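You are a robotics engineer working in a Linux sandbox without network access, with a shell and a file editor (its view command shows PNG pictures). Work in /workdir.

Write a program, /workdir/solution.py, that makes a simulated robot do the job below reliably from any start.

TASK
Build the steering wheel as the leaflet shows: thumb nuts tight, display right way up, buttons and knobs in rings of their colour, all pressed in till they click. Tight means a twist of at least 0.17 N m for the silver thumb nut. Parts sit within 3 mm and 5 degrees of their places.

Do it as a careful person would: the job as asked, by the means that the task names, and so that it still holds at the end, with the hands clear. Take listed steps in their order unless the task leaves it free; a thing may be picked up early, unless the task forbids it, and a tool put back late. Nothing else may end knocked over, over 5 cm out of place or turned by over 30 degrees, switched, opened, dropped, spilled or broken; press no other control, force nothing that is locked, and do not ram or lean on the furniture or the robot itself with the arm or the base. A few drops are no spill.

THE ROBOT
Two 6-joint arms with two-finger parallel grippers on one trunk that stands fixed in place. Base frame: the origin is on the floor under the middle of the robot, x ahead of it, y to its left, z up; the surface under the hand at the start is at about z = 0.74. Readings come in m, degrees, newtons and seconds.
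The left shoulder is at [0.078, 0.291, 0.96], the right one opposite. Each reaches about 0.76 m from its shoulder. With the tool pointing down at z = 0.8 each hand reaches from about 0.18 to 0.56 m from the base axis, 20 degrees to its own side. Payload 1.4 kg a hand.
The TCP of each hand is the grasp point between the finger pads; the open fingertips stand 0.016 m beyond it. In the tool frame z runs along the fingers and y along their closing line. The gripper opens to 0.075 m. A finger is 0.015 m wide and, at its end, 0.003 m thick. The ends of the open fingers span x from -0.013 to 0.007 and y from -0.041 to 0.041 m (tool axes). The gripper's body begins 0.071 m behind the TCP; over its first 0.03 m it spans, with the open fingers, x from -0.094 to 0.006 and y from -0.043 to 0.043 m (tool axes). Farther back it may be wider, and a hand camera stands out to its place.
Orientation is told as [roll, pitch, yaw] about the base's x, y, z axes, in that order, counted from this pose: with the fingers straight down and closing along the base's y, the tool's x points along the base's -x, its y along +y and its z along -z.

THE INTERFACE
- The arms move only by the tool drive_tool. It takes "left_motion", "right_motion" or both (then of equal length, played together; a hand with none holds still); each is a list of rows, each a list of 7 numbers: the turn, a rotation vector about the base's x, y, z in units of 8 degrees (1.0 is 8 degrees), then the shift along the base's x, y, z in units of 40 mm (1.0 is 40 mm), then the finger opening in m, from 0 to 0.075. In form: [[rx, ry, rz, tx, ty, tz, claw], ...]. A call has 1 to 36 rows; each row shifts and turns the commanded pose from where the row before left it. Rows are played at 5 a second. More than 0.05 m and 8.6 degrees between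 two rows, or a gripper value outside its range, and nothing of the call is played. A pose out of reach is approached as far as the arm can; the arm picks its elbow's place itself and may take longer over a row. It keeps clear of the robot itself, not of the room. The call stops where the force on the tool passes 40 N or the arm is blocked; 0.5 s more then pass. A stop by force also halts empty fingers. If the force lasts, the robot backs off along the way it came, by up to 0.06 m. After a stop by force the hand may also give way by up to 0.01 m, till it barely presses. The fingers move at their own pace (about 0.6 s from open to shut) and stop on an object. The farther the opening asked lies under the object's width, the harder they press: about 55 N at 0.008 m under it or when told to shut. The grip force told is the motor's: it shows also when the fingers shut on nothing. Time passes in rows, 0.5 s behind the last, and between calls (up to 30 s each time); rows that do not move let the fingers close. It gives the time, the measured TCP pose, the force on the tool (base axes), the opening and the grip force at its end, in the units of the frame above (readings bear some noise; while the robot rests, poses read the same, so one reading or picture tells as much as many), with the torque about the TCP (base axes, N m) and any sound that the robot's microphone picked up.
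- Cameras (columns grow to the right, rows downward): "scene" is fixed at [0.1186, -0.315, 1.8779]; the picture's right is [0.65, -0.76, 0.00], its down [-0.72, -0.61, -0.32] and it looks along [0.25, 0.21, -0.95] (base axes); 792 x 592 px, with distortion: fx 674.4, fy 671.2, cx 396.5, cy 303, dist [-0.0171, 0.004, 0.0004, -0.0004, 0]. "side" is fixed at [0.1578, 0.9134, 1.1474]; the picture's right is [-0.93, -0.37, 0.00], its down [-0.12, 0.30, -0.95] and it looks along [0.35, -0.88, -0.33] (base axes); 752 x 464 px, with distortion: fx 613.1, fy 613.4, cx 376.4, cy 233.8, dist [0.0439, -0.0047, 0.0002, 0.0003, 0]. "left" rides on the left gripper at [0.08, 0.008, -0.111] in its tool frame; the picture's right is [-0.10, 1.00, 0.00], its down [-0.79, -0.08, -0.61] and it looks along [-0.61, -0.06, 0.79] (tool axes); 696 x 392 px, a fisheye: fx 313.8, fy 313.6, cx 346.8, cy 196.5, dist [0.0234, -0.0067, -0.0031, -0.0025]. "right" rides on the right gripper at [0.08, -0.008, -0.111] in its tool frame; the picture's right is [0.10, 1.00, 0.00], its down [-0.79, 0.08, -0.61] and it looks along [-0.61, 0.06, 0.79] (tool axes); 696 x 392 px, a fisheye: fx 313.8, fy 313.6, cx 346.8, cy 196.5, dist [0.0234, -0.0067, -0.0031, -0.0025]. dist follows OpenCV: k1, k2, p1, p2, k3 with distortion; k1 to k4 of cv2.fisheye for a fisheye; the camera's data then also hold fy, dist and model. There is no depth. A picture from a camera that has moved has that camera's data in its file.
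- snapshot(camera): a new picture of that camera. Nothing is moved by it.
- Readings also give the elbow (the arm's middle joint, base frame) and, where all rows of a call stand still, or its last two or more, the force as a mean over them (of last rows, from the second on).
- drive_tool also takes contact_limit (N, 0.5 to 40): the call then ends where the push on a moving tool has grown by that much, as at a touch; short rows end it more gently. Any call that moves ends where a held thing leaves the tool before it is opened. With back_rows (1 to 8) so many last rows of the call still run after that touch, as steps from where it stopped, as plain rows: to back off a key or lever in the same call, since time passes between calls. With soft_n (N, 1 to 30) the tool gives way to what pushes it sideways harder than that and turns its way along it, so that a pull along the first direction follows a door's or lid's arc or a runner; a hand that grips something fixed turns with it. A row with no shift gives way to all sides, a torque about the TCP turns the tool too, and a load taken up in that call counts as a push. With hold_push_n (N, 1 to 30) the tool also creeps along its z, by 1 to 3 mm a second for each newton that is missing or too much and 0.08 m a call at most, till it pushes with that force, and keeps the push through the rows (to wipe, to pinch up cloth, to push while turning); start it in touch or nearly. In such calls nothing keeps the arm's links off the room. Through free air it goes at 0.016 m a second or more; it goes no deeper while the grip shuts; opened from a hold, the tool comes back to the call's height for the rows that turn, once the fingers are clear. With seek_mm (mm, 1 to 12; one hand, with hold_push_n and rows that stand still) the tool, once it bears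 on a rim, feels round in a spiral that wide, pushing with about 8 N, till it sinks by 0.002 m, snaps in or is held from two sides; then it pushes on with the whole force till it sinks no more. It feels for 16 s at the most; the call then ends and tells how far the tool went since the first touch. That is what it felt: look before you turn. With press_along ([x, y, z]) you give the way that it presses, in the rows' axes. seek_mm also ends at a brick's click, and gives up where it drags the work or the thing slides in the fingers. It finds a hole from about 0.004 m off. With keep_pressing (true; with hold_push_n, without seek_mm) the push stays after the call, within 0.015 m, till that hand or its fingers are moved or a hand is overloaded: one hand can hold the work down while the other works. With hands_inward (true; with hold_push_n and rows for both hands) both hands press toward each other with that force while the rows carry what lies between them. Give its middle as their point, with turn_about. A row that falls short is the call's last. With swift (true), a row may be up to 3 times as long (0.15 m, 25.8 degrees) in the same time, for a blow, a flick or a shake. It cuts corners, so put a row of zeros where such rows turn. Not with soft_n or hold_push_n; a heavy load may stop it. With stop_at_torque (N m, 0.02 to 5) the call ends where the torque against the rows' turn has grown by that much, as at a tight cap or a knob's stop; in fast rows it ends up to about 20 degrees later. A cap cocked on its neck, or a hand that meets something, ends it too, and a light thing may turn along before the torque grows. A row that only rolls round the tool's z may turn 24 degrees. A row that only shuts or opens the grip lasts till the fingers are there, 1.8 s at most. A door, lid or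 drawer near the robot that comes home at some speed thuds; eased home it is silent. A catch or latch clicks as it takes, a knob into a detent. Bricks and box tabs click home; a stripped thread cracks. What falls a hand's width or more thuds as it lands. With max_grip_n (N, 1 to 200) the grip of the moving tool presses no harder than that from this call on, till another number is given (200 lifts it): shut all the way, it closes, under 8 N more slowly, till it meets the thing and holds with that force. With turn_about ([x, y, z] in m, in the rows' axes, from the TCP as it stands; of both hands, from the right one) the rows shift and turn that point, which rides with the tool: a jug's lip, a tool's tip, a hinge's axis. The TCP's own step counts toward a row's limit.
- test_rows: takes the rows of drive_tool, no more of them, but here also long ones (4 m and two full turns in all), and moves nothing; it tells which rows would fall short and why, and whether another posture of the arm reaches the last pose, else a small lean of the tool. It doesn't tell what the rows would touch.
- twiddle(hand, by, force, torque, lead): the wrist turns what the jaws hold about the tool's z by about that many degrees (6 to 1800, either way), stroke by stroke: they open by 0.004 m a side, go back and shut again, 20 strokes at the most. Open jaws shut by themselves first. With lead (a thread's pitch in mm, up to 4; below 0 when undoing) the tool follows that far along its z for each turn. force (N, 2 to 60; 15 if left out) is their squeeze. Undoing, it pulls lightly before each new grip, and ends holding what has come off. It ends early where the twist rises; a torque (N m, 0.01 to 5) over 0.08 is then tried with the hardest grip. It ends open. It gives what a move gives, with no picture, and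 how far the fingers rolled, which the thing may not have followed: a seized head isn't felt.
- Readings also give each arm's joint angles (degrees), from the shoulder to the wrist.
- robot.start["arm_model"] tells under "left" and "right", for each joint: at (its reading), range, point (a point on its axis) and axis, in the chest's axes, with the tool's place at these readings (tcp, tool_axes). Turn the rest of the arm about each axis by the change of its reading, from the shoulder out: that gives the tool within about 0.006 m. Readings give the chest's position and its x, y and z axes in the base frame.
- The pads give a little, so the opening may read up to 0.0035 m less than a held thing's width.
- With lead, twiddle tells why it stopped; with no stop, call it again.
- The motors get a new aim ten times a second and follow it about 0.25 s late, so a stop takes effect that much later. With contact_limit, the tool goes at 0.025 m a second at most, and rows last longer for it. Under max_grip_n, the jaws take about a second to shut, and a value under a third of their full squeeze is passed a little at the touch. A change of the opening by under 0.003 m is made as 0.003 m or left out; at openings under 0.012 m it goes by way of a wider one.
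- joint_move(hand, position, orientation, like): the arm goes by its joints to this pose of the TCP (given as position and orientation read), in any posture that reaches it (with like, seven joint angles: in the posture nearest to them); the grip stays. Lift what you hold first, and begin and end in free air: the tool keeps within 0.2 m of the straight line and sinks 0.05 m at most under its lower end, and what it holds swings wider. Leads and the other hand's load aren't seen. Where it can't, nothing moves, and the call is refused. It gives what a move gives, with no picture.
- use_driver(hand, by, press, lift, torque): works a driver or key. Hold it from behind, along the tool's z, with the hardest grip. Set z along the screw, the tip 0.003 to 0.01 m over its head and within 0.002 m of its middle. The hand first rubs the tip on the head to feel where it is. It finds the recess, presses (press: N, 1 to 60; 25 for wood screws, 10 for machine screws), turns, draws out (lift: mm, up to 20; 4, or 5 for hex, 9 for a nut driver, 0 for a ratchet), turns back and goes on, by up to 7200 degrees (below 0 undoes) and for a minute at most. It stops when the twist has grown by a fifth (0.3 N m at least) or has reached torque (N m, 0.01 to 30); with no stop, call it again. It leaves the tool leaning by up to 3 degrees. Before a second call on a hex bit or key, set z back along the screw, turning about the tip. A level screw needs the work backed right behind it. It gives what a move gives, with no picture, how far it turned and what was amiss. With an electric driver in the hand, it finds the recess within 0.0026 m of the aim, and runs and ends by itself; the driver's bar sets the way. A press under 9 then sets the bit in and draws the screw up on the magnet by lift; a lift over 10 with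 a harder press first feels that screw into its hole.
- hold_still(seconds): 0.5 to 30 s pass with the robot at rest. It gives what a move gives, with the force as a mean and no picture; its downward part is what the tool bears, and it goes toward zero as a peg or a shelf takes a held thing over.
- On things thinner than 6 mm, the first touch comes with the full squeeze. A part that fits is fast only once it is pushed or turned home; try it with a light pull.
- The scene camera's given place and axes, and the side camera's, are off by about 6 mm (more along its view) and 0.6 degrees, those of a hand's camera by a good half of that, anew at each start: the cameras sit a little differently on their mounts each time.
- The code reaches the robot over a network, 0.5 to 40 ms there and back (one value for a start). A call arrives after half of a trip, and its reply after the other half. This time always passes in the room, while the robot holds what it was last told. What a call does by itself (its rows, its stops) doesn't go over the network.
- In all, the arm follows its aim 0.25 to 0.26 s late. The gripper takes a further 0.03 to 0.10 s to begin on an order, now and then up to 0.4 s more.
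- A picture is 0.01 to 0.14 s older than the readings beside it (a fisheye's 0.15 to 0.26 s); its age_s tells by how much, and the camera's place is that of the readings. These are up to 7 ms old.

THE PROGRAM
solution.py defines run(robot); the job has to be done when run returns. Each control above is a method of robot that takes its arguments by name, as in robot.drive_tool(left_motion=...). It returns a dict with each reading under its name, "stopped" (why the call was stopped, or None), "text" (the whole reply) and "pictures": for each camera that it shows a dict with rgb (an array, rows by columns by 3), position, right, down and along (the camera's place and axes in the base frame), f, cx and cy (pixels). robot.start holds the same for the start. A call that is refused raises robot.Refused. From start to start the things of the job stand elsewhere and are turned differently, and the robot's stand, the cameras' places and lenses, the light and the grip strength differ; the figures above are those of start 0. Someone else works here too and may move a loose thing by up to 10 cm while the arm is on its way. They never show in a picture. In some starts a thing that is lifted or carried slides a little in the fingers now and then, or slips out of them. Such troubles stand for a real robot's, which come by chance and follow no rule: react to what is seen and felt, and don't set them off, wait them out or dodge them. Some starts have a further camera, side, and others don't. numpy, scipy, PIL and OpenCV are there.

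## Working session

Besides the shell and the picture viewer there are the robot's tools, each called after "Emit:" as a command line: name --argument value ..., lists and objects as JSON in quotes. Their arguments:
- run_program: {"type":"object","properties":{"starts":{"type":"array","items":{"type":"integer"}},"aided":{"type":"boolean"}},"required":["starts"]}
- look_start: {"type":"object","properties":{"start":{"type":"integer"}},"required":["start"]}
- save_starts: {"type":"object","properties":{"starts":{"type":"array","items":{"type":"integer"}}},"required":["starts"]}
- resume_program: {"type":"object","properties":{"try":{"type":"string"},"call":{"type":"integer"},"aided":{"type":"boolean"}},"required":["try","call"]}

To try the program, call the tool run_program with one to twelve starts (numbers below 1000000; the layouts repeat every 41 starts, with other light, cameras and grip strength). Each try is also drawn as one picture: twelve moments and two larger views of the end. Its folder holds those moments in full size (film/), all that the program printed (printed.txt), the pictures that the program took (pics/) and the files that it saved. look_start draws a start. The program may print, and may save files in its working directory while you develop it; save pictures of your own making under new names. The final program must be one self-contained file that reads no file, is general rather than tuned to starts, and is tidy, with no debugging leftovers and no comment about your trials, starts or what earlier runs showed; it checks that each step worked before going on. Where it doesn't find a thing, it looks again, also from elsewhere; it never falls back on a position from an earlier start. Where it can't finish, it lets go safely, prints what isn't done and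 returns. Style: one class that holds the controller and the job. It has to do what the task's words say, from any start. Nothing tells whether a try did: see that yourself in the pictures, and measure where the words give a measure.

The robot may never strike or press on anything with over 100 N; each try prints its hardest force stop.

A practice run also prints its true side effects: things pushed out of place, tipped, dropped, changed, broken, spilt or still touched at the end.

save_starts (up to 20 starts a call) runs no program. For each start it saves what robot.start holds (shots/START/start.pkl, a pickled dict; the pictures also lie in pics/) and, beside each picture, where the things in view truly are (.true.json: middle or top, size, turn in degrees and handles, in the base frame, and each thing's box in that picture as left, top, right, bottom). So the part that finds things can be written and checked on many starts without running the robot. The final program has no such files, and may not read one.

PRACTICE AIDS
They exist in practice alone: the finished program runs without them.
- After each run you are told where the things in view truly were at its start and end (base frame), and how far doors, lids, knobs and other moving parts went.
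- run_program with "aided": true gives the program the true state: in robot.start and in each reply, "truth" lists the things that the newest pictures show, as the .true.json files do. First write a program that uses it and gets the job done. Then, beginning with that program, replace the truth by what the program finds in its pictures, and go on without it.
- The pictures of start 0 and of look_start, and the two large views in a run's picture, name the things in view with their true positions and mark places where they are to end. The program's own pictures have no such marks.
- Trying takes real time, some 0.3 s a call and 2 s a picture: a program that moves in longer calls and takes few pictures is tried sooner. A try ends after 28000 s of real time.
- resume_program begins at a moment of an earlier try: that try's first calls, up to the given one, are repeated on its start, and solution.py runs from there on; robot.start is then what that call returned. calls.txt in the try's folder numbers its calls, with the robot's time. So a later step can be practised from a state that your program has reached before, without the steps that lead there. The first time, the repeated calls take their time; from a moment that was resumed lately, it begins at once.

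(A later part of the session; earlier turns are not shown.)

```bash
cd /workdir; cat src/p8_job.py
```

```text
    # ------------------------------------------------------------ moving

    def angles_for(self, hand, T):
        """The joint readings for a true pose; rather than stretch the elbow straight, the tool leans a little."""
        outward = spin("z", heading(T[:3, 3] - shoulder_of(hand)))
        leans = pose(carry(T, PAD)) @ outward @ spin("y", -np.arange(0, 12, 0.2)) @ outward.T @ pose(-carry(T, PAD))
        angles = self.read_angles(hand, leans @ T)
        return angles[np.argmax(np.minimum(angles[:, 2], LOWEST_ANGLES[2] + 0.02))]

    def told_for(self, hand, T):
        return arm_pose(hand, self.angles_for(hand, T))[0]

    def drive(self, hand, path, trust=0.0, **options):
        """Plays a row for each of these read poses. Trust says how far the reading at the end tells where the arm rests."""
        steps = np.array([step_between(A, B) for A, B in zip([self.aim[hand], *path], path)])
        rows = np.column_stack([np.degrees(steps[:, 3:]) / 8, steps[:, :3] / 0.04, np.full(len(path), self.opening[hand])])
        self.parked.discard(hand)
        for first in range(0, len(rows), 36):
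            self.take_reading(self.robot.drive_tool(**{hand + "_motion": rows[first:first + 36].tolist()}, **options))
            if self.reading["stopped"] or any("out of reach" in key for key in self.reading):
                trust = 1.0
                break
        self.aim[hand] = nudge(path[-1], trust * step_between(path[-1], told_tool(self.reading, hand)))
        if self.held and self.held["hand"] == hand and self.reading[hand + "_grip_width"] < 0.55 * self.held["width"]:
            name = self.held["part"]["name"]
            self.let_go(self.where(name))
            self.known.discard(name)
            self.lost.add(name)
            raise Trouble(f"the {name} slipped out of the fingers")
        if self.reading[hand + "_joint angles"][3] < STRAIGHT_ELBOW:
            self.bend_elbow(hand)
            raise Trouble("the elbow was pushed straight")
        return self.reading

    def bend_elbow(self, hand):
        """Lifts a stretched arm and bends it by way of its joints, for rows cannot take it through that posture."""
        T = told_tool(self.reading, hand)
        position = T[:3, 3] - 0.06 * unit((T[:3, 3] - shoulder_of(hand)) * (1, 1, 0)) + 0.06 * UP
        orientation = Rotation.from_matrix((T @ TOOL_DOWN)[:3, :3]).as_euler("xyz", degrees=True)
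        self.take_reading(self.robot.joint_move(hand=hand, position=position.tolist(), orientation=orientation.tolist(),
                                                like=list(self.robot.start[hand + "_joint angles"])))
        self.aim[hand] = told_tool(self.reading, hand)

    def glide(self, hand, T, pace=0.12, trust=0.7, **options):
        """Goes straight to a true pose; pace is the share of a full row that each row may take."""
        step = step_between(self.aim[hand], self.told_for(hand, T))
        path = [nudge(self.aim[hand], share * step) for share in eased(row_length(step) / pace)]
        return self.drive(hand, path + path[-1:], trust, **options)

    def sink(self, hand, T, pace=0.12):
        """Glides down to a true pose, but no farther than to a firm touch."""
        return self.glide(hand, T, pace, contact_limit=15)

    def obstacles(self, but=()):
        boxes = list(self.blocks)
        for name in sorted(self.known - set(but)):
            if self.carrier[name] is None:
                boxes += boxes_of(self.things[name]["shape"], self.where(name))
        return boxes

    def spikes(self):
        return carry(self.where("jig"), self.things["jig"]["spikes"]) if "jig" in self.known else np.zeros((1, 3))

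    def gap_to_robot(self, hand, poses, points):
        """How far these points on the tool stay off the robot, truly and as its readings have it."""
        told = arm_pose(hand, self.read_angles(hand, poses))[0]
        return np.minimum(clearance(poses, points, ROBOT_BOXES, 0.03), clearance(told, points, ROBOT_BOXES, 0.03))

    def travel(self, hand, T):
        """Goes to a true pose by way of the joints, rising and swinging out as far as it takes to clear everything."""
        points = np.concatenate(gripper_points(self.opening[hand]))
        if self.held and self.held["hand"] == hand:
            part = self.held["part"]
            points = np.concatenate([points, carry(self.value[part["name"]], corners_of(part["shape"])[::3])])
        boxes, ends = self.obstacles(), np.array([self.tool(hand), T])
        best, floor = None, ends[:, 2, 3].min()
        for height, bulge in itertools.product(np.arange(floor, max(floor + 0.01, 1.02), 0.02), (0.0, 0.06)):
            raised = [self.angles_for(hand, lifted(end, height)) for end in ends]
            halfway = self.true_arm(hand, np.mean(raised, 0))[0]
            halfway[:2, 3] += bulge * unit(halfway[:3, 3] - shoulder_of(hand))[:2]
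            corners = np.array([self.angles[hand], raised[0], self.read_angles(hand, halfway), raised[1], self.angles_for(hand, T)])
            corners[1:] = np.clip(corners[1:], LOWEST_ANGLES + 0.02, HIGHEST_ANGLES - 0.02)
            legs = [np.linspace(a, b, int(np.degrees(abs(b - a)).max() / 3) + 2)[1:] for a, b in zip(corners, corners[1:])]
            crossing = self.true_arm(hand, np.concatenate([corners[1:2], *legs[1:3]]))[0]
            gap = min(clearance(crossing, points, boxes).min(), lowest(crossing, points).min() - TABLE,
                      gap_to_spikes(crossing, self.opening[hand], self.spikes()).min(),
                      self.gap_to_robot(hand, crossing, points).min() * 3)
            if best is None or gap > best[0] + 1 * MM:
                best = gap, legs
            if gap > 0.025:
                break
        way = [self.aim[hand], *arm_pose(hand, np.concatenate(best[1]))[0]]
        steps = [step_between(A, B) for A, B in zip(way, way[1:])]
        ends = np.cumsum([row_length(step) for step in steps])
        places = np.interp(eased(ends[-1] / 0.9) * ends[-1], np.r_[0, ends], np.arange(len(way)))
        path = [nudge(way[index], (place - index) * steps[index])
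                for place, index in zip(places, np.minimum(places.astype(int), len(steps) - 1))]
        if self.drive(hand, path + path[-1:], 0.4)["stopped"]:
            raise Trouble("the arm was stopped on its way")

    def grasp(self, hand, opening):
        self.opening[hand] = min(opening, WIDE_OPEN)
        return self.drive(hand, [self.aim[hand]])[hand + "_grip_width"]

    def park(self, hand):
        if hand not in self.parked:
            self.travel(hand, tool_pose((0.17, 0.56 * side_of(hand), 0.97), 70 * side_of(hand), 8))
            self.parked.add(hand)

    def rise(self, hand, height, pace=0.4):
        self.glide(hand, shift(z=height) @ self.tool(hand), pace)

    def withdraw(self, hand):
        """Draws the fingers clear of what they were at; beside the robot's shelf they go on to above it."""
        self.glide(hand, pose(0.04 * way_out(self.tool(hand))) @ self.tool(hand), 0.4)
        x, _, z = self.tool(hand)[:3, 3]
        if x < SHELF_FRONT + 0.08 and z < SHELF_TOP:
            self.glide(hand, lifted(self.tool(hand), SHELF_TOP + 0.02), 0.4)

    def push(self, hand, force, rows=6, **options):
        """Presses straight down with this force."""
        return self.drive(hand, [self.aim[hand]] * rows, 1.0, hold_push_n=force, press_along=[0, 0, -1], **options)

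    def touch_down(self, hand, distance):
        """Comes to rest gently on what lies about this far below."""
        floor, rows = self.tool(hand)[2, 3] - distance - 0.012, int(distance / 0.003) + 4
        for _ in range(10):
            height = self.tool(hand)[2, 3]
            self.push(hand, 3, rows)
            rows = 6
            if not floor < self.tool(hand)[2, 3] < height - 1.5 * MM:
                return

    def press(self, hand, name, most):
        """Presses straight down on a part from a touch, ever harder until it clicks or up to this force, and eases off.
        The wrist is soft, so each joint is aimed beyond its place by as much as it gives under that force."""
        angles = arm_angles(hand, self.aim[hand])
        give = -GIVE * joint_effects(arm_pose(hand, angles)[1], carry(self.aim[hand], PAD))[2]
        for force in range(6, most + 1, 6):
            self.drive(hand, arm_pose(hand, angles + np.outer((force - 3, force, force), give))[0])
            if name in self.clicked or self.reading["stopped"]:
                break
        step = step_between(self.aim[hand], arm_pose(hand, angles + min(force, 7) * give)[0])
        self.drive(hand, [nudge(self.aim[hand], share * step) for share in eased(row_length(step) / 0.3)], 1.0)

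    # ------------------------------------------------------------ planning

    def ease(self, hand, poses, openings, boxes, rise=0.035):
        """How easily the hand takes each of these poses and rises from it: 1 with room to spare, below 0 not at all."""
        room = np.minimum(*(joint_room(self.read_angles(hand, shift(z=z) @ poses)) for z in (0.0, rise)))
        result = np.minimum(room / 16, 1.0)
        sizes = np.round(np.broadcast_to(openings, len(poses)) / 0.003)
        for size in np.unique(sizes[result > 0]):
            chosen = (result > 0) & (sizes == size)
            tools, (tips, shanks, body) = poses[chosen], gripper_points(size * 0.003)
            finger_gap = np.minimum.reduce([clearance(shift(z=3 * MM) @ tools, tips, boxes, 0.005), lowest(tools, tips) - TABLE + 3 * MM,
                                            clearance(tools, shanks, boxes, 0.005), lowest(tools, shanks) - TABLE + 1 * MM])
            body_gap = np.minimum.reduce([clearance(tools, body, boxes, 0.016), lowest(tools, body) - TABLE,
                                          gap_to_spikes(tools, size * 0.003, self.spikes()) - 3 * MM,
                                          self.gap_to_robot(hand, tools, np.concatenate([tips, shanks, body])) - 4 * MM])
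            result[chosen] = np.minimum.reduce([result[chosen], finger_gap / 0.004, body_gap / 0.015])
        return result

    def is_blind(self, hand, poses):
        """Whether the hand's camera does not see these poses of the tool from a little over them."""
        return is_behind_shelf((poses @ self.value[hand + " camera"])[..., :3, 3] + 0.022 * UP, poses[..., :3, 3])

    def costs(self, hand, places, ways, boxes, spare=SPARE, least=0.1, rise=0.035):
        """What it costs to hold a part at each place in each of these ways, with the fingers open by spare more."""
        poses = (places[:, None] @ ways["poses"]).reshape(-1, 4, 4)
        ease = self.ease(hand, poses, opening_for(poses, np.tile(ways["widths"], len(places)), spare), boxes, rise)
        cost = 1.5 * (1 - ease) ** 2 + 0.06 * abs(arm_angles(hand, poses)[:, 5]) + np.where(ease > least, 0.0, np.inf)
        cost += 0.5 * self.is_blind(hand, poses)
        return cost.reshape(len(places), len(ways["poses"]))

    def taking_costs(self, hand, part, places, ways, boxes):
        """The same for a part's own holds, which are made for a part that stands about level or for a round one that lies."""
        suits = np.where(ways["lying"], lies(part, places)[:, None], places[:, 2:3, 2] > (0.97 if "core" in part else 0.8))
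        return np.where(suits, self.costs(hand, places, ways, boxes) + ways["fault"], np.inf)

    def seats(self, part):
        return self.seat_of(part) @ spin("z", part["turns"])

    def seating_costs(self, hand, part, ways, boxes, least=0.22):
        """What it costs to seat a part in each of its turns and each of these ways; a nearly stretched arm presses badly."""
        seats, raised = self.seats(part), {**ways, "poses": shift(z=overhang(ways)) @ ways["poses"]}
        engages = (ways["poses"][:, 2, 2] < -0.22) & (overhang(ways) < part["depth"] - 1.5 * MM)
        costs = self.costs(hand, seats, raised, boxes, 0.008, least, min(part["depth"] + 0.007, 0.035))
        elbows = np.degrees(self.read_angles(hand, seats[:, None] @ ways["poses"])[..., 2])
        return np.where(engages, costs + 0.2 * np.clip((-36 - elbows) / 10, 0, 1), np.inf)

    def assembly(self, part):
        """Boxes around all that is built before a part's turn."""
        earlier = self.parts[:[item["name"] for item in self.parts].index(part["name"])]
        return [box for item in earlier if item["kind"] != part["kind"] or item["kind"] == "plate"
                for box in boxes_of(item["shape"], self.seat_of(item))]

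    def free_places(self, part):
        """Poses on bare bench, among the other things and in reach, in which a part may be laid down.
        One that is too far over to be stood up is tipped so far that it falls the right way."""
        points, corners = GRID[::6, ::6].reshape(-1, 3), corners_of(part["shape"])
        size = np.linalg.norm(corners[:, :2], axis=1).max()
        boxes = self.obstacles([part["name"]]) + self.assembly(self.parts[-1]) + ROBOT_BOXES
        room = cv2.distanceTransform(self.bare.astype(np.uint8), cv2.DIST_L2, 5)[::6, ::6].ravel() * GRID_STEP
        room = np.minimum(room, clearance(pose(points), np.zeros((1, 3)), boxes, 0.2))
        reach = np.min([abs(np.linalg.norm((points - shoulder_of(hand))[:, :2], axis=1) - 0.33) for hand in HANDS], axis=0)
        merit = np.where((room > 0.022 + 0.3 * size) & (reach < 0.25), np.minimum(room - size, 0.045) - reach / 10, -np.inf)
        rests = [part["rests"][index] for index in part["lay"]]
        uprightness = self.resting(part)[2, 2]
        if is_round(part) and uprightness < -0.5:
            rests.append(shift(z=2 * MM) @ rests[-1] @ spin("y", 13))
        elif is_long(part) and uprightness < 0.6:
            tipped = spin("x", np.array([52, -52, 90, -90])) if uprightness > -0.5 else spin("y", np.array([62, -62, 73, -73, 180]))
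            rests += list(shift(z=6 * MM - lowest(tipped, corners)) @ tipped)
        rests = [spin("z", yaw) @ rest for rest in rests for yaw in ((0,) if is_round(part) and not lies(part, rest) else range(0, 360, 20))]
        places = []
        while len(places) < 24 * len(rests) and merit.max() > -np.inf:
            point = points[merit.argmax()]
            places += [pose(point) @ rest for rest in rests]
            merit[np.linalg.norm(points - point, axis=1) < 0.055] = -np.inf
        places = np.array(places).reshape(-1, 4, 4)
        return places[clearance(places, np.concatenate([corners, corners / 2]), boxes) > 0.014]

    def stopovers(self, part, boxes):
        """Free places for a part, and what it costs to bring it from each to its seat, with one more stop at most."""
        places, ways, tables = self.free_places(part), part["holds"], []
        for hand in HANDS:
            seating, useful = self.seating_costs(hand, part, ways, boxes).min(0), ways["lying"].copy()
            for cost in (seating + ways["fault"], ways["fault"] + 0.3 * self.random.random(len(seating))):
                useful[np.argsort(cost)[:40]] = True
            tables.append((self.taking_costs(hand, part, places, some(ways, useful), boxes), seating[useful]))
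        taking, seating = (np.concatenate(column, -1) for column in zip(*tables))
        onward = (taking + (taking + seating).min(1, keepdims=True)).min(0, initial=np.inf) + DETOUR
        return places, (taking + np.minimum(seating, onward)).min(1) + DETOUR

    def plan(self, part, aside, favourite=None):
        """The hand and the hold to take a part with, for its seat or for a place from which it is easier to; None if there is none."""
        T, now = self.resting(part), self.obstacles([part["name"]])
        later, options = now + self.assembly(part) * aside, []

        def offer(hand, ways, costs, straight):
            costs = costs + 0.3 * (favourite == other(hand))
            for failed_hand, failed in self.failed_holds[part["name"]]:
                costs += 0.8 * (failed_hand == hand) * (np.linalg.norm((T @ ways["poses"] - failed) * (1, 1, 1, 30), axis=(1, 2)) < 0.7)
            if len(costs):
                options.append({**some(ways, costs.argmin()), "hand": hand, "cost": costs.min(), "straight": straight})

        def cheapest():
            return min(options, key=lambda option: option["cost"], default={"cost": np.inf})

        taking = {hand: self.taking_costs(hand, part, T[None], part["holds"], now)[0] for hand in HANDS}
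        for hand in HANDS * (not aside):
            offer(hand, part["holds"], taking[hand] + self.seating_costs(hand, part, part["holds"], now).min(0), True)
        if cheapest()["cost"] > DETOUR + 0.4 and min(costs.min() for costs in taking.values()) < np.inf:
            places, remaining = self.stopovers(part, later)
            for hand in HANDS:
                best = np.argsort(taking[hand])[:min(60, np.isfinite(taking[hand]).sum())]
                laying = self.costs(hand, places, some(part["holds"], best), later) + remaining[:, None]
                offer(hand, some(part["holds"], best), taking[hand][best] + laying.min(0, initial=np.inf), False)
        if cheapest()["cost"] > 2.2 and "core" in part:
            ways = rough_holds(part, T, top_under(T[:3, 3], self.tops(part))[0])
            for hand in HANDS:
                offer(hand, ways, self.costs(hand, T[None], ways, now)[0] + ways["fault"] + 2.0, False)
        return cheapest() if cheapest()["cost"] < np.inf else None

    def plan_load(self, aside):
        """Where to take the held part: a free place, or None for its seat."""
        hand, part = self.held["hand"], self.held["part"]
        way, boxes = self.load_way(), self.obstacles() + self.assembly(part) * aside
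        straight = self.seating_costs(hand, part, way, boxes).min() if self.held["square"] and not aside else np.inf
        if straight < 1.0:
            return None
        places, remaining = self.stopovers(part, boxes)
        laying = self.costs(hand, places, way, boxes)[:, 0] + np.minimum(remaining, 9.0 - 4 * places[:, 2, 2])
        falls = is_long(part) * (places[:, 2, 2] < 0.9)
        laying += 20 * falls * (0.05 - clearance(places, corners_of(part["shape"]), boxes))
        for tried in self.tried_places[part["name"]]:
            laying += 0.5 * (np.linalg.norm((places - tried) * (1, 1, 1, 10), axis=(1, 2)) < 0.7)
        if min(straight, laying.min(initial=np.inf)) == np.inf:
            raise Trouble(f"the {part['name']} is held askew")
        return None if straight < laying.min(initial=np.inf) else places[laying.argmin()]

    def plan_drag(self, part):
        """The hand, its first pose and its way for dragging a part, and where that part will end as it trails behind.
        The taller the part, the nearer its middle the fingers must bear, or it tips; a plate on its edge is meant to."""
        T, boxes, corners = self.resting(part), self.obstacles([part["name"]]), corners_of(part["shape"])
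        top, long = np.r_[self.centre(part)[:2], carry(T, corners)[:, 2].max()], is_long(part)
        rim, drags, options = np.zeros((1, 3)), [], []
        if "top" in part and T[2, 2] > 0.9:
            outline, height, _ = part["top"]
            rim = (carry(T, halo(outline, height, -8)) - top) * (1, 1, 0)
            rim *= (30 - height) * MM / max(abs(rim).max(), 0.03)
        for angle, length, share in itertools.product(range(0, 360, 15), (0.03, 0.05, 0.07), (1, -1 if long else 0.4)):
            move = carry(spin("z", angle), (length, 0, 0))
            lead = share * (unit(T[:3, 0] * (1, 1, 0)) * 0.028 if long else rim[np.argmax(rim @ move)])
            tail, path = top - lead, []
            for spot in np.linspace(top + lead, top + lead + move, 8):
                tail = spot - unit(spot - tail) * 2 * np.linalg.norm(lead)
                path.append(pose(spot) @ spin("z", long * (heading(spot - tail) - heading(lead))) @ pose(-top - lead) @ T)
            gaps = clearance(np.array(path), corners, boxes, 0.004)
            if gaps.min() >= gaps[0] and unit(lead) @ unit(move) > -0.4:
                for hand in HANDS:
                    out = (path[-1][:3, 3] - shoulder_of(hand)) * (1, 1, 0)
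                    effort = abs(np.linalg.norm(out) - 0.35) + 0.07 * long * abs(unit(out) @ path[-1][:3, 1])
                    effort -= 0.3 * (part["kind"] == "plate") * abs(unit(move) @ T[:3, 2])
                    drags.append((effort + 0.01 * self.random.random(), hand, top + lead, move, path[-1]))
        for effort, hand, spot, move, end in sorted(drags, key=lambda drag: drag[0])[:24]:
            cost, start = self.plan_stroke(hand, spot, move, boxes)
            options.append((cost + 30 * effort, hand, start, move, end))
        best = min(options, key=lambda option: option[0], default=[np.inf])
        if best[0] == np.inf:
            raise Trouble(f"no hand reaches the {part['name']}")
        return best[1:]

    def plan_stroke(self, hand, spot, move, boxes):
        """What it costs to move the shut fingertips this way from a spot, and the tool's pose there."""
        leans = touching(tool_pose((0, 0, 0), *combinations(range(0, 360, 15), range(-20, 51, 10), range(-70, 71, 10))))
        way = {"poses": leans, "widths": np.zeros(len(leans))}
        costs = self.costs(hand, pose(np.linspace(spot, spot + move, 3)), way, boxes, 0.0).max(0) + leans[:, 2, 2]
        return costs.min(), pose(spot) @ leans[costs.argmin()]

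    def plan_draw(self, part):
        """For a long part that stands far off on a board: that board, and the hand, its first pose and its way for drawing both nearer.
        The fingers hook over the part's far edge, as nearly behind the board's middle as they can."""
        hand = self.nearer_hand(part)
        outward = (self.centre(part) - shoulder_of(hand)) * (1, 1, 0)
        boards = [board for board in self.boards() if board["name"] not in self.drawn and part["name"] in self.riders(board)]
        if not boards or not is_long(part) or np.linalg.norm(outward) < 0.61:
            return None
        board, (outline, height, _) = boards[0], boards[0]["top"]
        T, around = self.where(board["name"]), self.obstacles([board["name"], *self.riders(board)])
        moves = spin("z", heading(outward) + np.array([0, 20, -20]))[:, :3, 0] * -0.038
        moves = moves[clearance(pose(moves) @ T, halo(outline, height / 2, 0), around) > 2 * MM]
        frame = pose(T[:3, 3]) @ spin("z", heading(outward))
        x, y, z = carry(inverse(frame) @ self.where(part["name"]), skin_of(part)).T
        lane = np.clip(0.0, *np.percentile(y, (22, 78)))
        spot = carry(frame, (x[abs(y - lane) < 4 * MM].max() + 0.01, lane, z.max()))
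        for move in moves:
            cost, start = self.plan_stroke(hand, spot, move, self.obstacles([part["name"]]))
            if cost < np.inf:
                return board, hand, start, move
        return None

    def load_way(self):
        return one_way(inverse(self.value[self.held["part"]["name"]]), self.held["width"])

    def is_hemmed_in(self, part):
        """Whether what is built before a part's turn would cover it or make it hard to take."""
        gone = [item["name"] for item in self.parts if item["kind"] != part["kind"] or item["kind"] == "plate"] + [part["name"]]
        now, built, T = self.obstacles(gone), self.assembly(part), self.resting(part)
        rough = rough_holds(part, T, top_under(T[:3, 3], self.tops(part))[0]) if "core" in part else some(part["holds"], [])

        def easiest(boxes):
            return min(np.r_[self.taking_costs(hand, part, T[None], part["holds"], boxes)[0],
                             self.costs(hand, T[None], rough, boxes)[0] + rough["fault"] + DETOUR].min() for hand in HANDS)

        return clearance(T[None], corners_of(part["shape"]), built)[0] < 0.002 or easiest(now + built) >= max(easiest(now) + 0.3, 1.0)
```

```bash
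cd /workdir; cat src/p9_steps.py
```

```text
    # ------------------------------------------------------------ taking and laying down

    def locate(self, part, aside):
        """Looks closely at a part with the hand that is to take it, and gives the plan for that."""
        if part["name"] not in self.known:
            twins = [item for item in self.parts if item["kind"] == part["kind"] in ("nut", "grip") and item["name"] not in self.seated]
            self.lost |= {item["name"] for item in twins}
            self.search(twins or [part])
        if part["name"] not in self.known:
            raise Trouble(f"the {part['name']} is nowhere to be seen")
        way, looked = self.plan(part, aside), []
        hand = way["hand"] if way else self.nearer_hand(part)
        while hand not in looked:
            looked.append(hand)
            self.take_turn(hand)
            self.inspect(hand, part)
            way = self.plan(part, aside, hand)
            hand = way["hand"] if way else hand
        self.take_turn(hand)
        return way

    def approach(self, hand, name, hold, opening):
        """Brings the tool to just over a pose on a thing, looking at that thing on the way down."""
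        def above(height):
            T = self.resting(self.things[name]) @ hold
            return pose(height * way_out(T)) @ T

        self.grasp(hand, opening)
        self.travel(hand, above(0.045))
        for height in (0.022, 0.011):
            if not self.see(hand, name) and not self.is_blind(hand, above(0.0)):
                raise Trouble(f"the {name} does not show under the fingers")
            self.sink(hand, above(height), 0.15)
        return above

    def hover(self, hand, T, point):
        """Creeps up to a true pose until this point on the tool is over its place, and gives the step that is left there."""
        for _ in range(4):
            self.sink(hand, T, 0.05)
            miss = step_between(self.tool(hand) @ pose(point), T @ pose(point))
            if np.linalg.norm(miss[:2]) < 1 * MM:
                break
        return miss

    def draw_out(self, hand, part):
        """Moves a part that has just been taken out from under the work or the robot's shelf."""
        T = self.where(part["name"])
        higher = [name for name in self.seated if self.where(name)[2, 3] > T[2, 3] + 5 * MM]
        boxes = self.obstacles(self.known - set(higher))[len(self.blocks):] + ROBOT_BOXES
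        angles, lengths = combinations(range(0, 360, 30), np.arange(0, 0.06, 0.005))
        moves = pose(spin("z", angles)[:, :3, 0] * lengths[:, None])
        gaps = clearance(moves @ T, corners_of(part["shape"]), boxes, 0.012)
        best = np.argmax(gaps - lengths / 10)
        if lengths[best] > 0:
            self.rise(hand, 0.009, 0.2)
            self.glide(hand, moves[best] @ self.tool(hand), 0.2)

    def pick(self, part, way):
        """Takes a part in the planned way, lifts it and sees how it sits in the fingers."""
        name, hand, hold = part["name"], way["hand"], self.resting(part) @ way["poses"]
        opening = float(opening_for(hold, way["widths"]))
        self.failed_holds[name].append((hand, hold))
        above = self.approach(hand, name, way["poses"], opening)
        self.sink(hand, above(0.0))
        if self.tool(hand)[2, 3] > above(0.007)[2, 3]:
            raise Trouble(f"the fingers met something beside the {name}")
        source, width = self.resting(part), self.grasp(hand, 0.0)
        in_hand = inverse(self.tool(hand)) @ source
        least = 2 * part["core"][2] if is_long(part) else part["holds"]["widths"].min()
        if not 0.8 * least - 1 * MM < width < 1.1 * way["widths"] + 3 * MM:
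            self.grasp(hand, opening)
            if width < 3 * MM:
                self.false_places.append(self.centre(part))
            raise Trouble(f"the fingers did not shut on the {name}")
        self.believe(name, in_hand, spread_of(1.5, 1.5, 1.5, 2, 3, 2), hand)
        self.overturned -= {name} - self.misfits
        self.misfits.discard(name)
        self.held = {"hand": hand, "part": part, "width": width, "source": source, "taken at": self.tool(hand), "square": False}
        if source[2, 3] > TABLE + 0.018 and source[2, 2] > 0.995 and "blocks" in part:
            self.blocks.append(box_around(carry(source, at_height(part["blocks"], 0) * MM), heading(source[:3, 0])))
        self.draw_out(hand, part)
        self.rise(hand, 0.035, 0.3)
        self.held["width"] = self.reading[hand + "_grip_width"]
        view, square = self.snap(hand), squared(part, in_hand, self.held["width"])
        if square is not None:
            to_beat = -1.0 if alike(part, in_hand, square) else self.measure(view, name)["merit"] - 0.1
            self.believe(name, square, spread_of(1.5, 1.0, 1.5, 1.5, 3, 1.5), hand)
            self.held["square"] = self.measure(view, name)["merit"] > to_beat
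        if not self.held["square"]:
            self.believe(name, in_hand, spread_of(1.5, 1.5, 1.5, 3, 3, 3), hand)
        seen = self.observe(view, name, SLIDE if self.held["square"] else spread_of(3, 3, 3, 12, 12, 12))
        if not seen or name in self.lost and source[2, 3] > TABLE + 0.015 and self.measure(view, name)["merit"] < 0.75:
            self.held["square"] = False
        self.failed_holds[name].pop()
        self.clicked.discard(name)

    def bear_on(self, part, hand, start, depth):
        """Brings the shut fingers to this pose over a part, and lets them down on it."""
        on_it = inverse(self.resting(part)) @ start
        self.take_turn(hand)
        above = self.approach(hand, part["name"], on_it, 0.0)
        self.hover(hand, shift(z=5 * MM) @ above(0.0), PAD)
        self.touch_down(hand, depth)

    def drag(self, part):
        """Draws a part that no hand can take into easier reach, with the shut fingers on its top."""
        hand, start, move, end = self.plan_drag(part)
        self.bear_on(part, hand, start, 0.005)
        self.glide(hand, pose(1.15 * move) @ self.tool(hand), 0.1, 1.0, hold_push_n=5, press_along=[0, 0, -1])
        self.withdraw(hand)
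        self.believe(part["name"], end, spread_of(20, 20, 3, 5, 5, 20))

    def draw(self, part, board, hand, start, move):
        """Draws a board a little nearer by a part that stands in it; the second stroke makes up for the arm's give."""
        self.drawn.add(board["name"])
        self.bear_on(part, hand, start, 0.012)
        end = pose(move) @ self.tool(hand)
        for _ in range(2):
            self.glide(hand, pose(np.r_[end[:2, 3], self.tool(hand)[2, 3]], self.tool(hand)[:3, :3]), 0.1, 1.0, hold_push_n=4, press_along=[0, 0, -1])
        self.withdraw(hand)
        self.take_along([board["name"], *self.riders(board)], pose(move))
        self.loosen(board["name"], spread_of(8, 8, 0, 0, 0, 4))

    def load_at(self, T, height=0.0):
        """The tool's pose that puts the held part this high over the pose T."""
        return shift(z=height) @ T @ inverse(self.value[self.held["part"]["name"]])

    def let_go(self, T):
        """The held part is at T from now on."""
        self.believe(self.held["part"]["name"], T, spread_of(3, 3, 3, 3, 3, 5), anchor=self.held["hand"] + " fingers")
        self.held = None

    def release(self, T):
        hand, width = self.held["hand"], self.held["width"]
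        self.let_go(T)
        self.grasp(hand, width + 0.011)
        self.withdraw(hand)

    def lay_down(self, place):
        """Sets the held part down at this pose, by feel."""
        hand, name = self.held["hand"], self.held["part"]["name"]
        self.tried_places[name].append(place)
        self.travel(hand, self.load_at(place, 0.03))
        self.observe(self.snap(hand), name, SLIDE)
        self.sink(hand, self.load_at(place, 0.012))
        self.touch_down(hand, 0.012)
        if self.where(name)[2, 3] > place[2, 3] + 0.01:
            self.blocks.append(box_around(carry(place, corners_of(self.things[name]["shape"]))))
            raise Trouble(f"something is in the way under the {name}")
        self.release(place)

    # ------------------------------------------------------------ seating

    def see_base(self, view):
        return self.observe(view, self.base(), spread_of(0.6, 0.6, 0.3, 0.2, 0.2, 0.5)) > 0

    def look_at_work(self, hand):
        """Measures the held part and the work in one view, and tells whether the work showed."""
        view, name = self.snap(hand), self.held["part"]["name"]
        self.loosen(name, spread_of(0.2, 0.1, 0.2, 0.2, 0.4, 0.2))
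        self.held["merit"] = self.observe(view, name, SLIDE)
        return self.see_base(view)

    def height_over_seat(self):
        """How high the held part is over its seat, as read and as seen; the arm may be bent by a load, so nothing is learnt."""
        hand, part = self.held["hand"], self.held["part"]
        value, spread = dict(self.value), self.spread.copy()
        read = step_between(self.seat_of(part), self.where(part["name"]))
        self.loosen(hand + " play", np.eye(6) * PLAY ** 2)
        self.look_at_work(hand)
        seen = step_between(self.seat_of(part), self.where(part["name"]))
        self.value, self.spread = value, spread
        return (read[2] + seen[2]) / 2 if np.linalg.norm(seen[:2]) < 8 * MM else np.inf

    def insert(self):
        """Brings the held part over its seat, lets it find its way in, and tries to press it home."""
        hand, part = self.held["hand"], self.held["part"]
        name, depth, plate = part["name"], part["depth"], part["kind"] == "plate"
        proud = 0.0 if plate else max(part["proud"], overhang(self.load_way())[0])
        twist = spin("z", part["turns"][self.seating_costs(hand, part, self.load_way(), self.obstacles()).argmin()])

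        def above(height):
            """A leaning tool slides forward when it touches, so it aims a little short."""
            T = self.load_at(self.seat_of(part) @ twist, depth + height)
            return shift(*-4 * MM * T[:2, 2] * np.linalg.norm(T[:2, 2])) @ T

        def is_in(share):
            return name in self.clicked or self.height_over_seat() < proud + share * (depth - proud)

        def goes_in(share):
            if not is_in(share):
                return False
            if part["kind"] not in CLICKING or name in self.clicked:
                return True
            self.press(hand, name, 30)
            return is_in(0.35)

        top = max(0.04, self.seat_of(part)[2, 3] + 0.085 - (above(0.0) @ self.value[hand + " camera"])[2, 3])
        self.travel(hand, above(top))
        self.brought.add(name)
        self.unseated[name], merits = 0, []
        for width in (5, 7, 9, 9):
            seen = self.look_at_work(hand)
            merits.append(self.held["merit"])
            faded = is_round(part) and merits[-1] < merits[0] - 0.3
            if faded or self.seating_costs(hand, part, self.load_way(), self.obstacles(), -0.4).min() == np.inf:
                raise Trouble(f"the {name} has turned in the fingers")
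            for height in (top / 2, 0.009):
                self.sink(hand, above(height), 0.15)
                seen |= self.look_at_work(hand)
            if not seen:
                self.distrust(hand)
                raise Trouble(f"the seat of the {name} does not show")
            aside = shift(*self.random.normal(0, 1.3 * MM, 2) * (plate and width > 5))
            miss = self.hover(hand, aside @ above(0.004), self.value[name][:3, 3])
            if np.linalg.norm(miss[:2]) < 4 * MM and np.linalg.norm(miss[3:]) < math.radians(9):
                self.touch_down(hand, depth - proud + 0.004)
                if goes_in(0.35):
                    return
                self.push(hand, 8, 2, seek_mm=width)
                if goes_in(0.4 if plate else 0.55):
                    return
                self.push(hand, 2)
            self.rise(hand, max(above(0.7 * top)[2, 3] - self.tool(hand)[2, 3], 0.005), 0.15)
        raise Trouble(f"the {name} does not go in")

    def seat(self):
        """Seats the held part and lets it go; one that is still to be pressed has to show at its seat from two sides."""
        hand, part = self.held["hand"], self.held["part"]
        self.insert()
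        self.push(hand, 2)
        self.release(self.where(part["name"]))
        self.confirm(hand, part, 1 + (part["kind"] in CLICKING and part["name"] not in self.clicked))

    def seen_at_seat(self, hand, part):
        """How far a part is seen from its seat, in the room's axes; None where it does not show there."""
        view = self.snap(hand)
        self.see_base(view)
        view["camera"], seat = self.where(hand + " camera"), self.seat_of(part)
        screens, doubt = self.screens(view, part["name"]), spread_of(0.6, 0.6, 4, 1.5, 1.5, 1)
        fits = [fit_shape(view, part["shape"], seat, doubt, screens, 6, shift(z=z) @ seat) for z in np.arange(0, 0.013, 0.003)]
        fits = [fit for fit in fits if fit["share"] > part["shows"] and fit["count"] > 15 and fit["pose"][2, 3] > seat[2, 3] - 4.5 * MM]
        return step_between(seat, max(fits, key=lambda fit: fit["share"])["pose"]) if fits else None

    def confirm(self, hand, part, views=1):
        """Counts a part as seated if so many views show it down at its seat, from where the hand is or from elsewhere.
        Gives its height there."""
        name = part["name"]
        self.seated.pop(name, None)
        self.known.add(name)
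        self.believe(name, self.seat_of(part), spread_of(0.5, 0.5, 0.3, 0.15, 0.15, 1), anchor=self.base())
        for yaw in (None, 50, -50):
            if yaw is not None:
                self.look_at(hand, self.seat_of(part)[:3, 3], yaw, 20, 0.17 + np.linalg.norm(corners_of(part["shape"]), axis=1).max())
            off = self.seen_at_seat(hand, part)
            views -= off is not None and off[2] < part["proud"] + 3 * MM
            if not views:
                self.seated[name] = off[2]
                return off[2]
        self.unseated[name] += 1
        raise Trouble(f"the {name} does not sit at its seat")

    def reject(self, part):
        """A part sits wrongly at its seat, and has to come off again."""
        del self.seated[part["name"]]
        self.misfits.add(part["name"])
        self.unseated[part["name"]] += 1

    def press_home(self, part):
        """Presses on a seated part with the shut fingers until it clicks, and gives the hand that did.
        Leaning fingers slide forward as they press, so they begin short of its middle."""
        _, half_width, height = corners_of(part["shape"]).max(0)
        point = self.seat_of(part)[:3, 3] + height * UP
        leans = touching(tool_pose((0, 0, 0), *combinations(ANY_TURN, range(-12, 51, 6))))
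        ahead = leans[:, :3, 2] * (1, 1, 0)
        leans = pose(-0.9 * half_width * ahead * np.linalg.norm(ahead, axis=1, keepdims=True)) @ leans
        way = {"poses": leans, "widths": np.zeros(len(leans))}
        costs = {hand: self.costs(hand, pose([point + 4 * MM * UP]), way, self.obstacles(), 0.0)[0] + 3 * leans[:, 2, 2]
                 + 0.2 * (hand in self.parked) for hand in HANDS}
        hand = min(HANDS, key=lambda hand: costs[hand].min())
        if costs[hand].min() == np.inf:
            raise Trouble(f"no hand can press the {part['name']}")
        on_base = inverse(self.where(self.base())) @ pose(point) @ leans[costs[hand].argmin()]
        self.take_turn(hand)
        self.approach(hand, self.base(), on_base, 0.0)
        self.touch_down(hand, 0.011)
        if part["name"] not in self.clicked:
            self.press(hand, part["name"], 54)
        self.rise(hand, 0.045)
        return hand

    # ------------------------------------------------------------ tightening

    def plan_strokes(self, part):
        """The hand, its hold on a nut that is on its stud, and the yaw about which it can turn that nut and by how much."""
        boxes, options = self.obstacles([part["name"]]), []
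        for hand, hold in itertools.product(HANDS, holds([((0, 0), 0, 22, 0)], [5.5], range(2, 57, 4))["poses"]):
            place = pose(self.seat_of(part)[:3, 3])
            yaws = heading(place[:3, 3] - shoulder_of(hand)) + np.arange(-115, 116, 5)
            free = self.ease(hand, place @ spin("z", yaws) @ hold, 0.036, boxes) > 0.4
            for good, run in itertools.groupby(zip(yaws, free), lambda pair: pair[1]):
                span = [yaw for yaw, _ in run]
                merit = min(span[-1] - span[0], 180) + 200 * -hold[2, 2] - 30 * (hand in self.parked)
                if good and span[-1] - span[0] >= 20:
                    options.append((merit, hand, hold, np.mean(span), min(span[-1] - span[0], 180) / 2))
        if not options:
            raise Trouble(f"no hand can turn the {part['name']}")
        return max(options, key=lambda option: option[0])[1:]

    def tighten(self, part):
        """Runs a nut down stroke by stroke, and tightens it until it holds well over the twist that is asked."""
        name, to_go = part["name"], self.seated[part["name"]] / MM * 360
        if to_go < 2 * 360 and name not in self.efforts:
            self.reject(part)
            self.overturned.add(name)
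            raise Trouble(f"the {name} went on upside down")
        hand, hold, middle, most = self.plan_strokes(part)
        rate = 14 * min(1.0, 0.1 / (0.06 + 0.22 * np.linalg.norm(hold[:2, 2])))
        squeeze, yaw, turned, tight = 0.018, middle, 0.0, False

        def at(angle):
            return pose(self.seat_of(part)[:3, 3]) @ spin("z", angle) @ hold

        def swing(start, end, opening, wait, pace=rate, trust=0.0, **options):
            """Turns the hand about the nut. Open fingers go a little higher, clear of the clamp plate; shut ones bear down on a nut that has not caught."""
            self.opening[hand] = opening
            shares = np.r_[np.zeros(wait), eased(abs(end - start) / pace), [1.0, 1.0] * (trust > 0)]
            lifts = np.where(np.arange(len(shares)) < len(shares) - 2, 4 * MM * (trust > 0), 0.0)
            lifts -= 3 * MM * np.minimum(2 * shares, 1.0) * (opening < 0.03 and turned < 200)
            path = [self.told_for(hand, shift(z=lift) @ at(start + share * (end - start))) for share, lift in zip(shares, lifts)]
            self.drive(hand, path, trust, swift=True, **options)
            return (start + end) / 2 + wrap(heading(self.tool(hand)[:3, 1]) - heading(at((start + end) / 2)[:3, 1]))

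        def twists(opening, enough=np.inf):
            """The greatest twist at the wrist after any of some short steps."""
            steps, found = middle + np.linspace(1, -1, 5) * min(20, most), []
            swing(yaw, steps[0], 0.036, 2, trust=0.4)
            for start, end in zip(steps, steps[1:]):
                reached = swing(start, end, opening, 3 * (not found), 5)
                found.append(self.reading[hand + "_torque"][2])
                if found[-1] > enough or (enough < np.inf and not holds_the_nut()):
                    break
            return reached, max(found)

        def holds_the_nut():
            return self.reading[hand + "_grip_width"] > 0.0193 and self.reading[hand + "_gripper_force"] > 5

        self.take_turn(hand)
        self.approach(hand, self.base(), inverse(self.where(self.base())) @ at(yaw), 0.036)
        self.sink(hand, at(yaw))
        yaw, idle = twists(0.036)
        near_end = name in self.efforts
        self.efforts.append(name)
        while turned < to_go + 4.5 * 360:
            if near_end:
                yaw, twist = twists(squeeze - 3.5 * MM, idle + 0.3)
                tight = twist > idle + 0.3 and holds_the_nut()
                if tight or not holds_the_nut():
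                    break
            half = most if turned > 80 else min(most, 25)
            swing(yaw, middle + half, 0.036, 2, trust=0.4)
            yaw = swing(middle + half, middle - half, squeeze, 2, stop_at_torque=0.24)
            turned += max(middle + half - yaw, 20)
            if self.reading[hand + "_grip_width"] < squeeze + 0.5 * MM and not holds_the_nut():
                break
            squeeze += np.clip((self.reading[hand + "_gripper_force"] - 24) * 0.07 * MM, -0.5 * MM, 0.5 * MM)
            near_end = self.reading["stopped"] or self.reading[hand + "_torque"][2] > idle + 0.2 or turned > min(to_go, 6.3 * 360)
        self.grasp(hand, 0.036)
        self.rise(hand, 0.04)
        if self.confirm(hand, part) > 3 * MM or not tight:
            raise Trouble(f"the {name} is not tight")

    # ------------------------------------------------------------ the job

    def recover(self):
        """Gets the hands clear, and lays down what they hold: at a free place, or else where it was taken."""
        for hand in HANDS:
            if hand not in self.parked:
                self.withdraw(hand)
        if self.held:
            try:
                place = self.plan_load(True)
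            except Trouble:
                place = self.held["source"]
                if self.costs(self.held["hand"], place[None], self.load_way(), [], 0.0, -0.3).min() == np.inf:
                    place = self.held["taken at"] @ self.value[self.held["part"]["name"]]
            self.lay_down(place)

    def set_down(self):
        """Sets the held part down on whatever is under it."""
        for _ in range(2):
            self.touch_down(self.held["hand"], 0.08)
        self.release(self.where(self.held["part"]["name"]))

    def attempt(self, action, *arguments):
        """Tells whether an action went without trouble."""
        try:
            action(*arguments)
        except (Trouble, self.robot.Refused) as trouble:
            print(f"Trouble: {trouble}.")
            return False
        return True

    def advance(self, part, aside):
        """Moves a part on by one step: within reach, to a better place, or to its seat and fast."""
        name = part["name"]
        if name not in self.seated:
            aside = aside or name in self.misfits
            way = self.locate(part, aside)
            drawing = self.plan_draw(part) if way is None or way["cost"] > 4.0 else None
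            if np.linalg.norm(self.where(name)[:3, 3] - self.seat_of(part)[:3, 3]) < part["proud"] + 3 * MM and not aside:
                self.confirm(min(HANDS, key=lambda hand: hand in self.parked), part)
            elif drawing:
                return self.draw(part, *drawing)
            elif way is None:
                return self.drag(part)
            else:
                self.pick(part, way)
                place = self.plan_load(aside)
                if place is not None:
                    return self.lay_down(place)
                self.seat()
        if part["kind"] == "nut":
            self.tighten(part)
        elif part["kind"] in CLICKING and name not in self.clicked:
            self.confirm(self.press_home(part), part)
            self.efforts.append(name)
            if name not in self.clicked:
                if self.efforts.count(name) % 3 == 0:
                    self.reject(part)
                raise Trouble(f"the {name} did not click")
        self.done.append(name)

    def work_on(self, part, aside=False):
        """Advances a part and tells whether that went well; if not, gets ready for another try."""
        went_well = self.attempt(self.advance, part, aside)
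        if not went_well and not any(self.attempt(self.recover) for _ in range(3)) and self.held:
            self.set_down()
        return went_well

    def survey(self):
        self.search(self.fixtures + self.parts)
        if "jig" not in self.known:
            raise Trouble("the jig is nowhere to be seen")
        corners = np.concatenate([carry(self.where(name), corners_of(self.things[name]["shape"])) for name in self.known])
        among = np.zeros(self.bare.shape, np.uint8)
        cv2.fillConvexPoly(among, cv2.convexHull(((corners - GRID[0, 0])[:, :2] / GRID_STEP).astype(np.int32)), 1)
        self.bare &= among > 0

    def fit(self, parts):
        """Fits the parts of one step, in any order; one that gives trouble waits for the others."""
        waiting = [part for part in parts if part["name"] not in self.done]
        while waiting:
            part = waiting.pop(0)
            name, went_well = part["name"], self.work_on(part)
            self.patience[name] -= 1 if went_well else 2
            if name not in self.done and self.patience[name] > 0:
                waiting.insert(0 if went_well else len(waiting), part)
            elif name not in self.done and part["kind"] == "plate":
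                raise Trouble(f"the {name} could not be fitted")
            elif name not in self.done and name not in self.seated:
                self.known.discard(name)

    def check_over(self):
        """Looks at the pressed parts once more; one that has come loose or is not at its seat is not done."""
        for part in self.parts:
            if part["kind"] in CLICKING and part["name"] in self.done:
                hand = min(HANDS, key=lambda hand: hand in self.parked)
                if not (part["name"] in self.clicked and self.attempt(self.confirm, hand, part)):
                    self.done.remove(part["name"])

    def build(self):
        self.survey()
        for part in self.parts:
            for _ in range(4):
                if part["name"] not in self.known or "blocks" in part or not self.is_hemmed_in(part):
                    break
                self.work_on(part, aside=True)
        for _, step in itertools.groupby(self.parts, lambda part: part["name"] if part["kind"] == "plate" else part["kind"]):
            self.fit(step)
        self.check_over()
        self.patience = {name: max(left, 6) for name, left in self.patience.items()}
        self.fit(self.parts)

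    def run(self):
        self.attempt(self.build)
        if self.held:
            self.attempt(self.set_down)
        for hand in HANDS:
            if not self.attempt(self.park, hand):
                self.attempt(self.rise, hand, 0.1)
        missing = [part["name"] for part in self.parts if part["name"] not in self.done]
        print("Not done: " + ", ".join(missing) + "." if missing else "The steering wheel is built.")


def run(robot):
    WheelBuilder(robot).run()
```

```bash
cd /workdir; cp -r src src_041; cat dev/dr1.py; cat build.py; python build.py dev/dr1.py MAXFAIL=10 MAXCALLS=400; du -sh runs/* | sort -h | tail -25
```

```text
def _build(self):
    self.survey()
    tray = self.things['tray']
    for n in self.riders(tray):
        if 'knob' in n: self.work_on(self.things[n], aside=True)
    part = self.things['display']
    for _ in range(4):
        say('TRAY', show(self.where('tray')), 'display', show(self.where('display')))
        self.work_on(part, aside=True)
        if self.tried_places['display']: break
    self.look_at(self.nearer_hand(tray), self.centre(tray), 0, 20, 0.3)
    self.keep_track(self.snap(self.nearer_hand(tray)), tray)
    say('TRAY', show(self.where('tray')), 'display', show(self.where('display')))
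_W.build = _build
import sys,glob,base64,zlib
"""build.py [dev script ... @state.pkl]: joins the sources; with a script, adds the practice hooks and that script"""
s=''.join(open(f).read() for f in sorted(glob.glob('/workdir/src/p*.py')))
for f in sys.argv[1:]:
    if f==sys.argv[1]: s+='\n\n'+open('/workdir/dev/hook.py').read()
    if f.startswith('@'): s+='\n\nSTATE = '+repr(base64.b64encode(zlib.compress(open(f[1:],'rb').read())))+'\n'
    elif '=' in f: s+='\n'+f+'\n'
    elif f!='-': s+='\n\n'+open(f).read()
open('/workdir/solution.py','w').write(s)
96M	runs/034_start62
98M	runs/034_start63
98M	runs/035_start89
98M	runs/035_start91
106M	runs/034_start72
110M	runs/035_start83
112M	runs/034_start74
117M	runs/035_start84
120M	runs/034_start66
120M	runs/034_start69
122M	runs/034_start75
137M	runs/035_start93
159M	runs/035_start92
187M	runs/039_start224
189M	runs/039_start218
199M	runs/039_start220
204M	runs/039_start222
207M	runs/039_start217
211M	runs/039_start244
219M	runs/039_start223
223M	runs/039_start219
253M	runs/039_start243
264M	runs/039_start221
289M	runs/039_start225
292M	runs/039_start245
```

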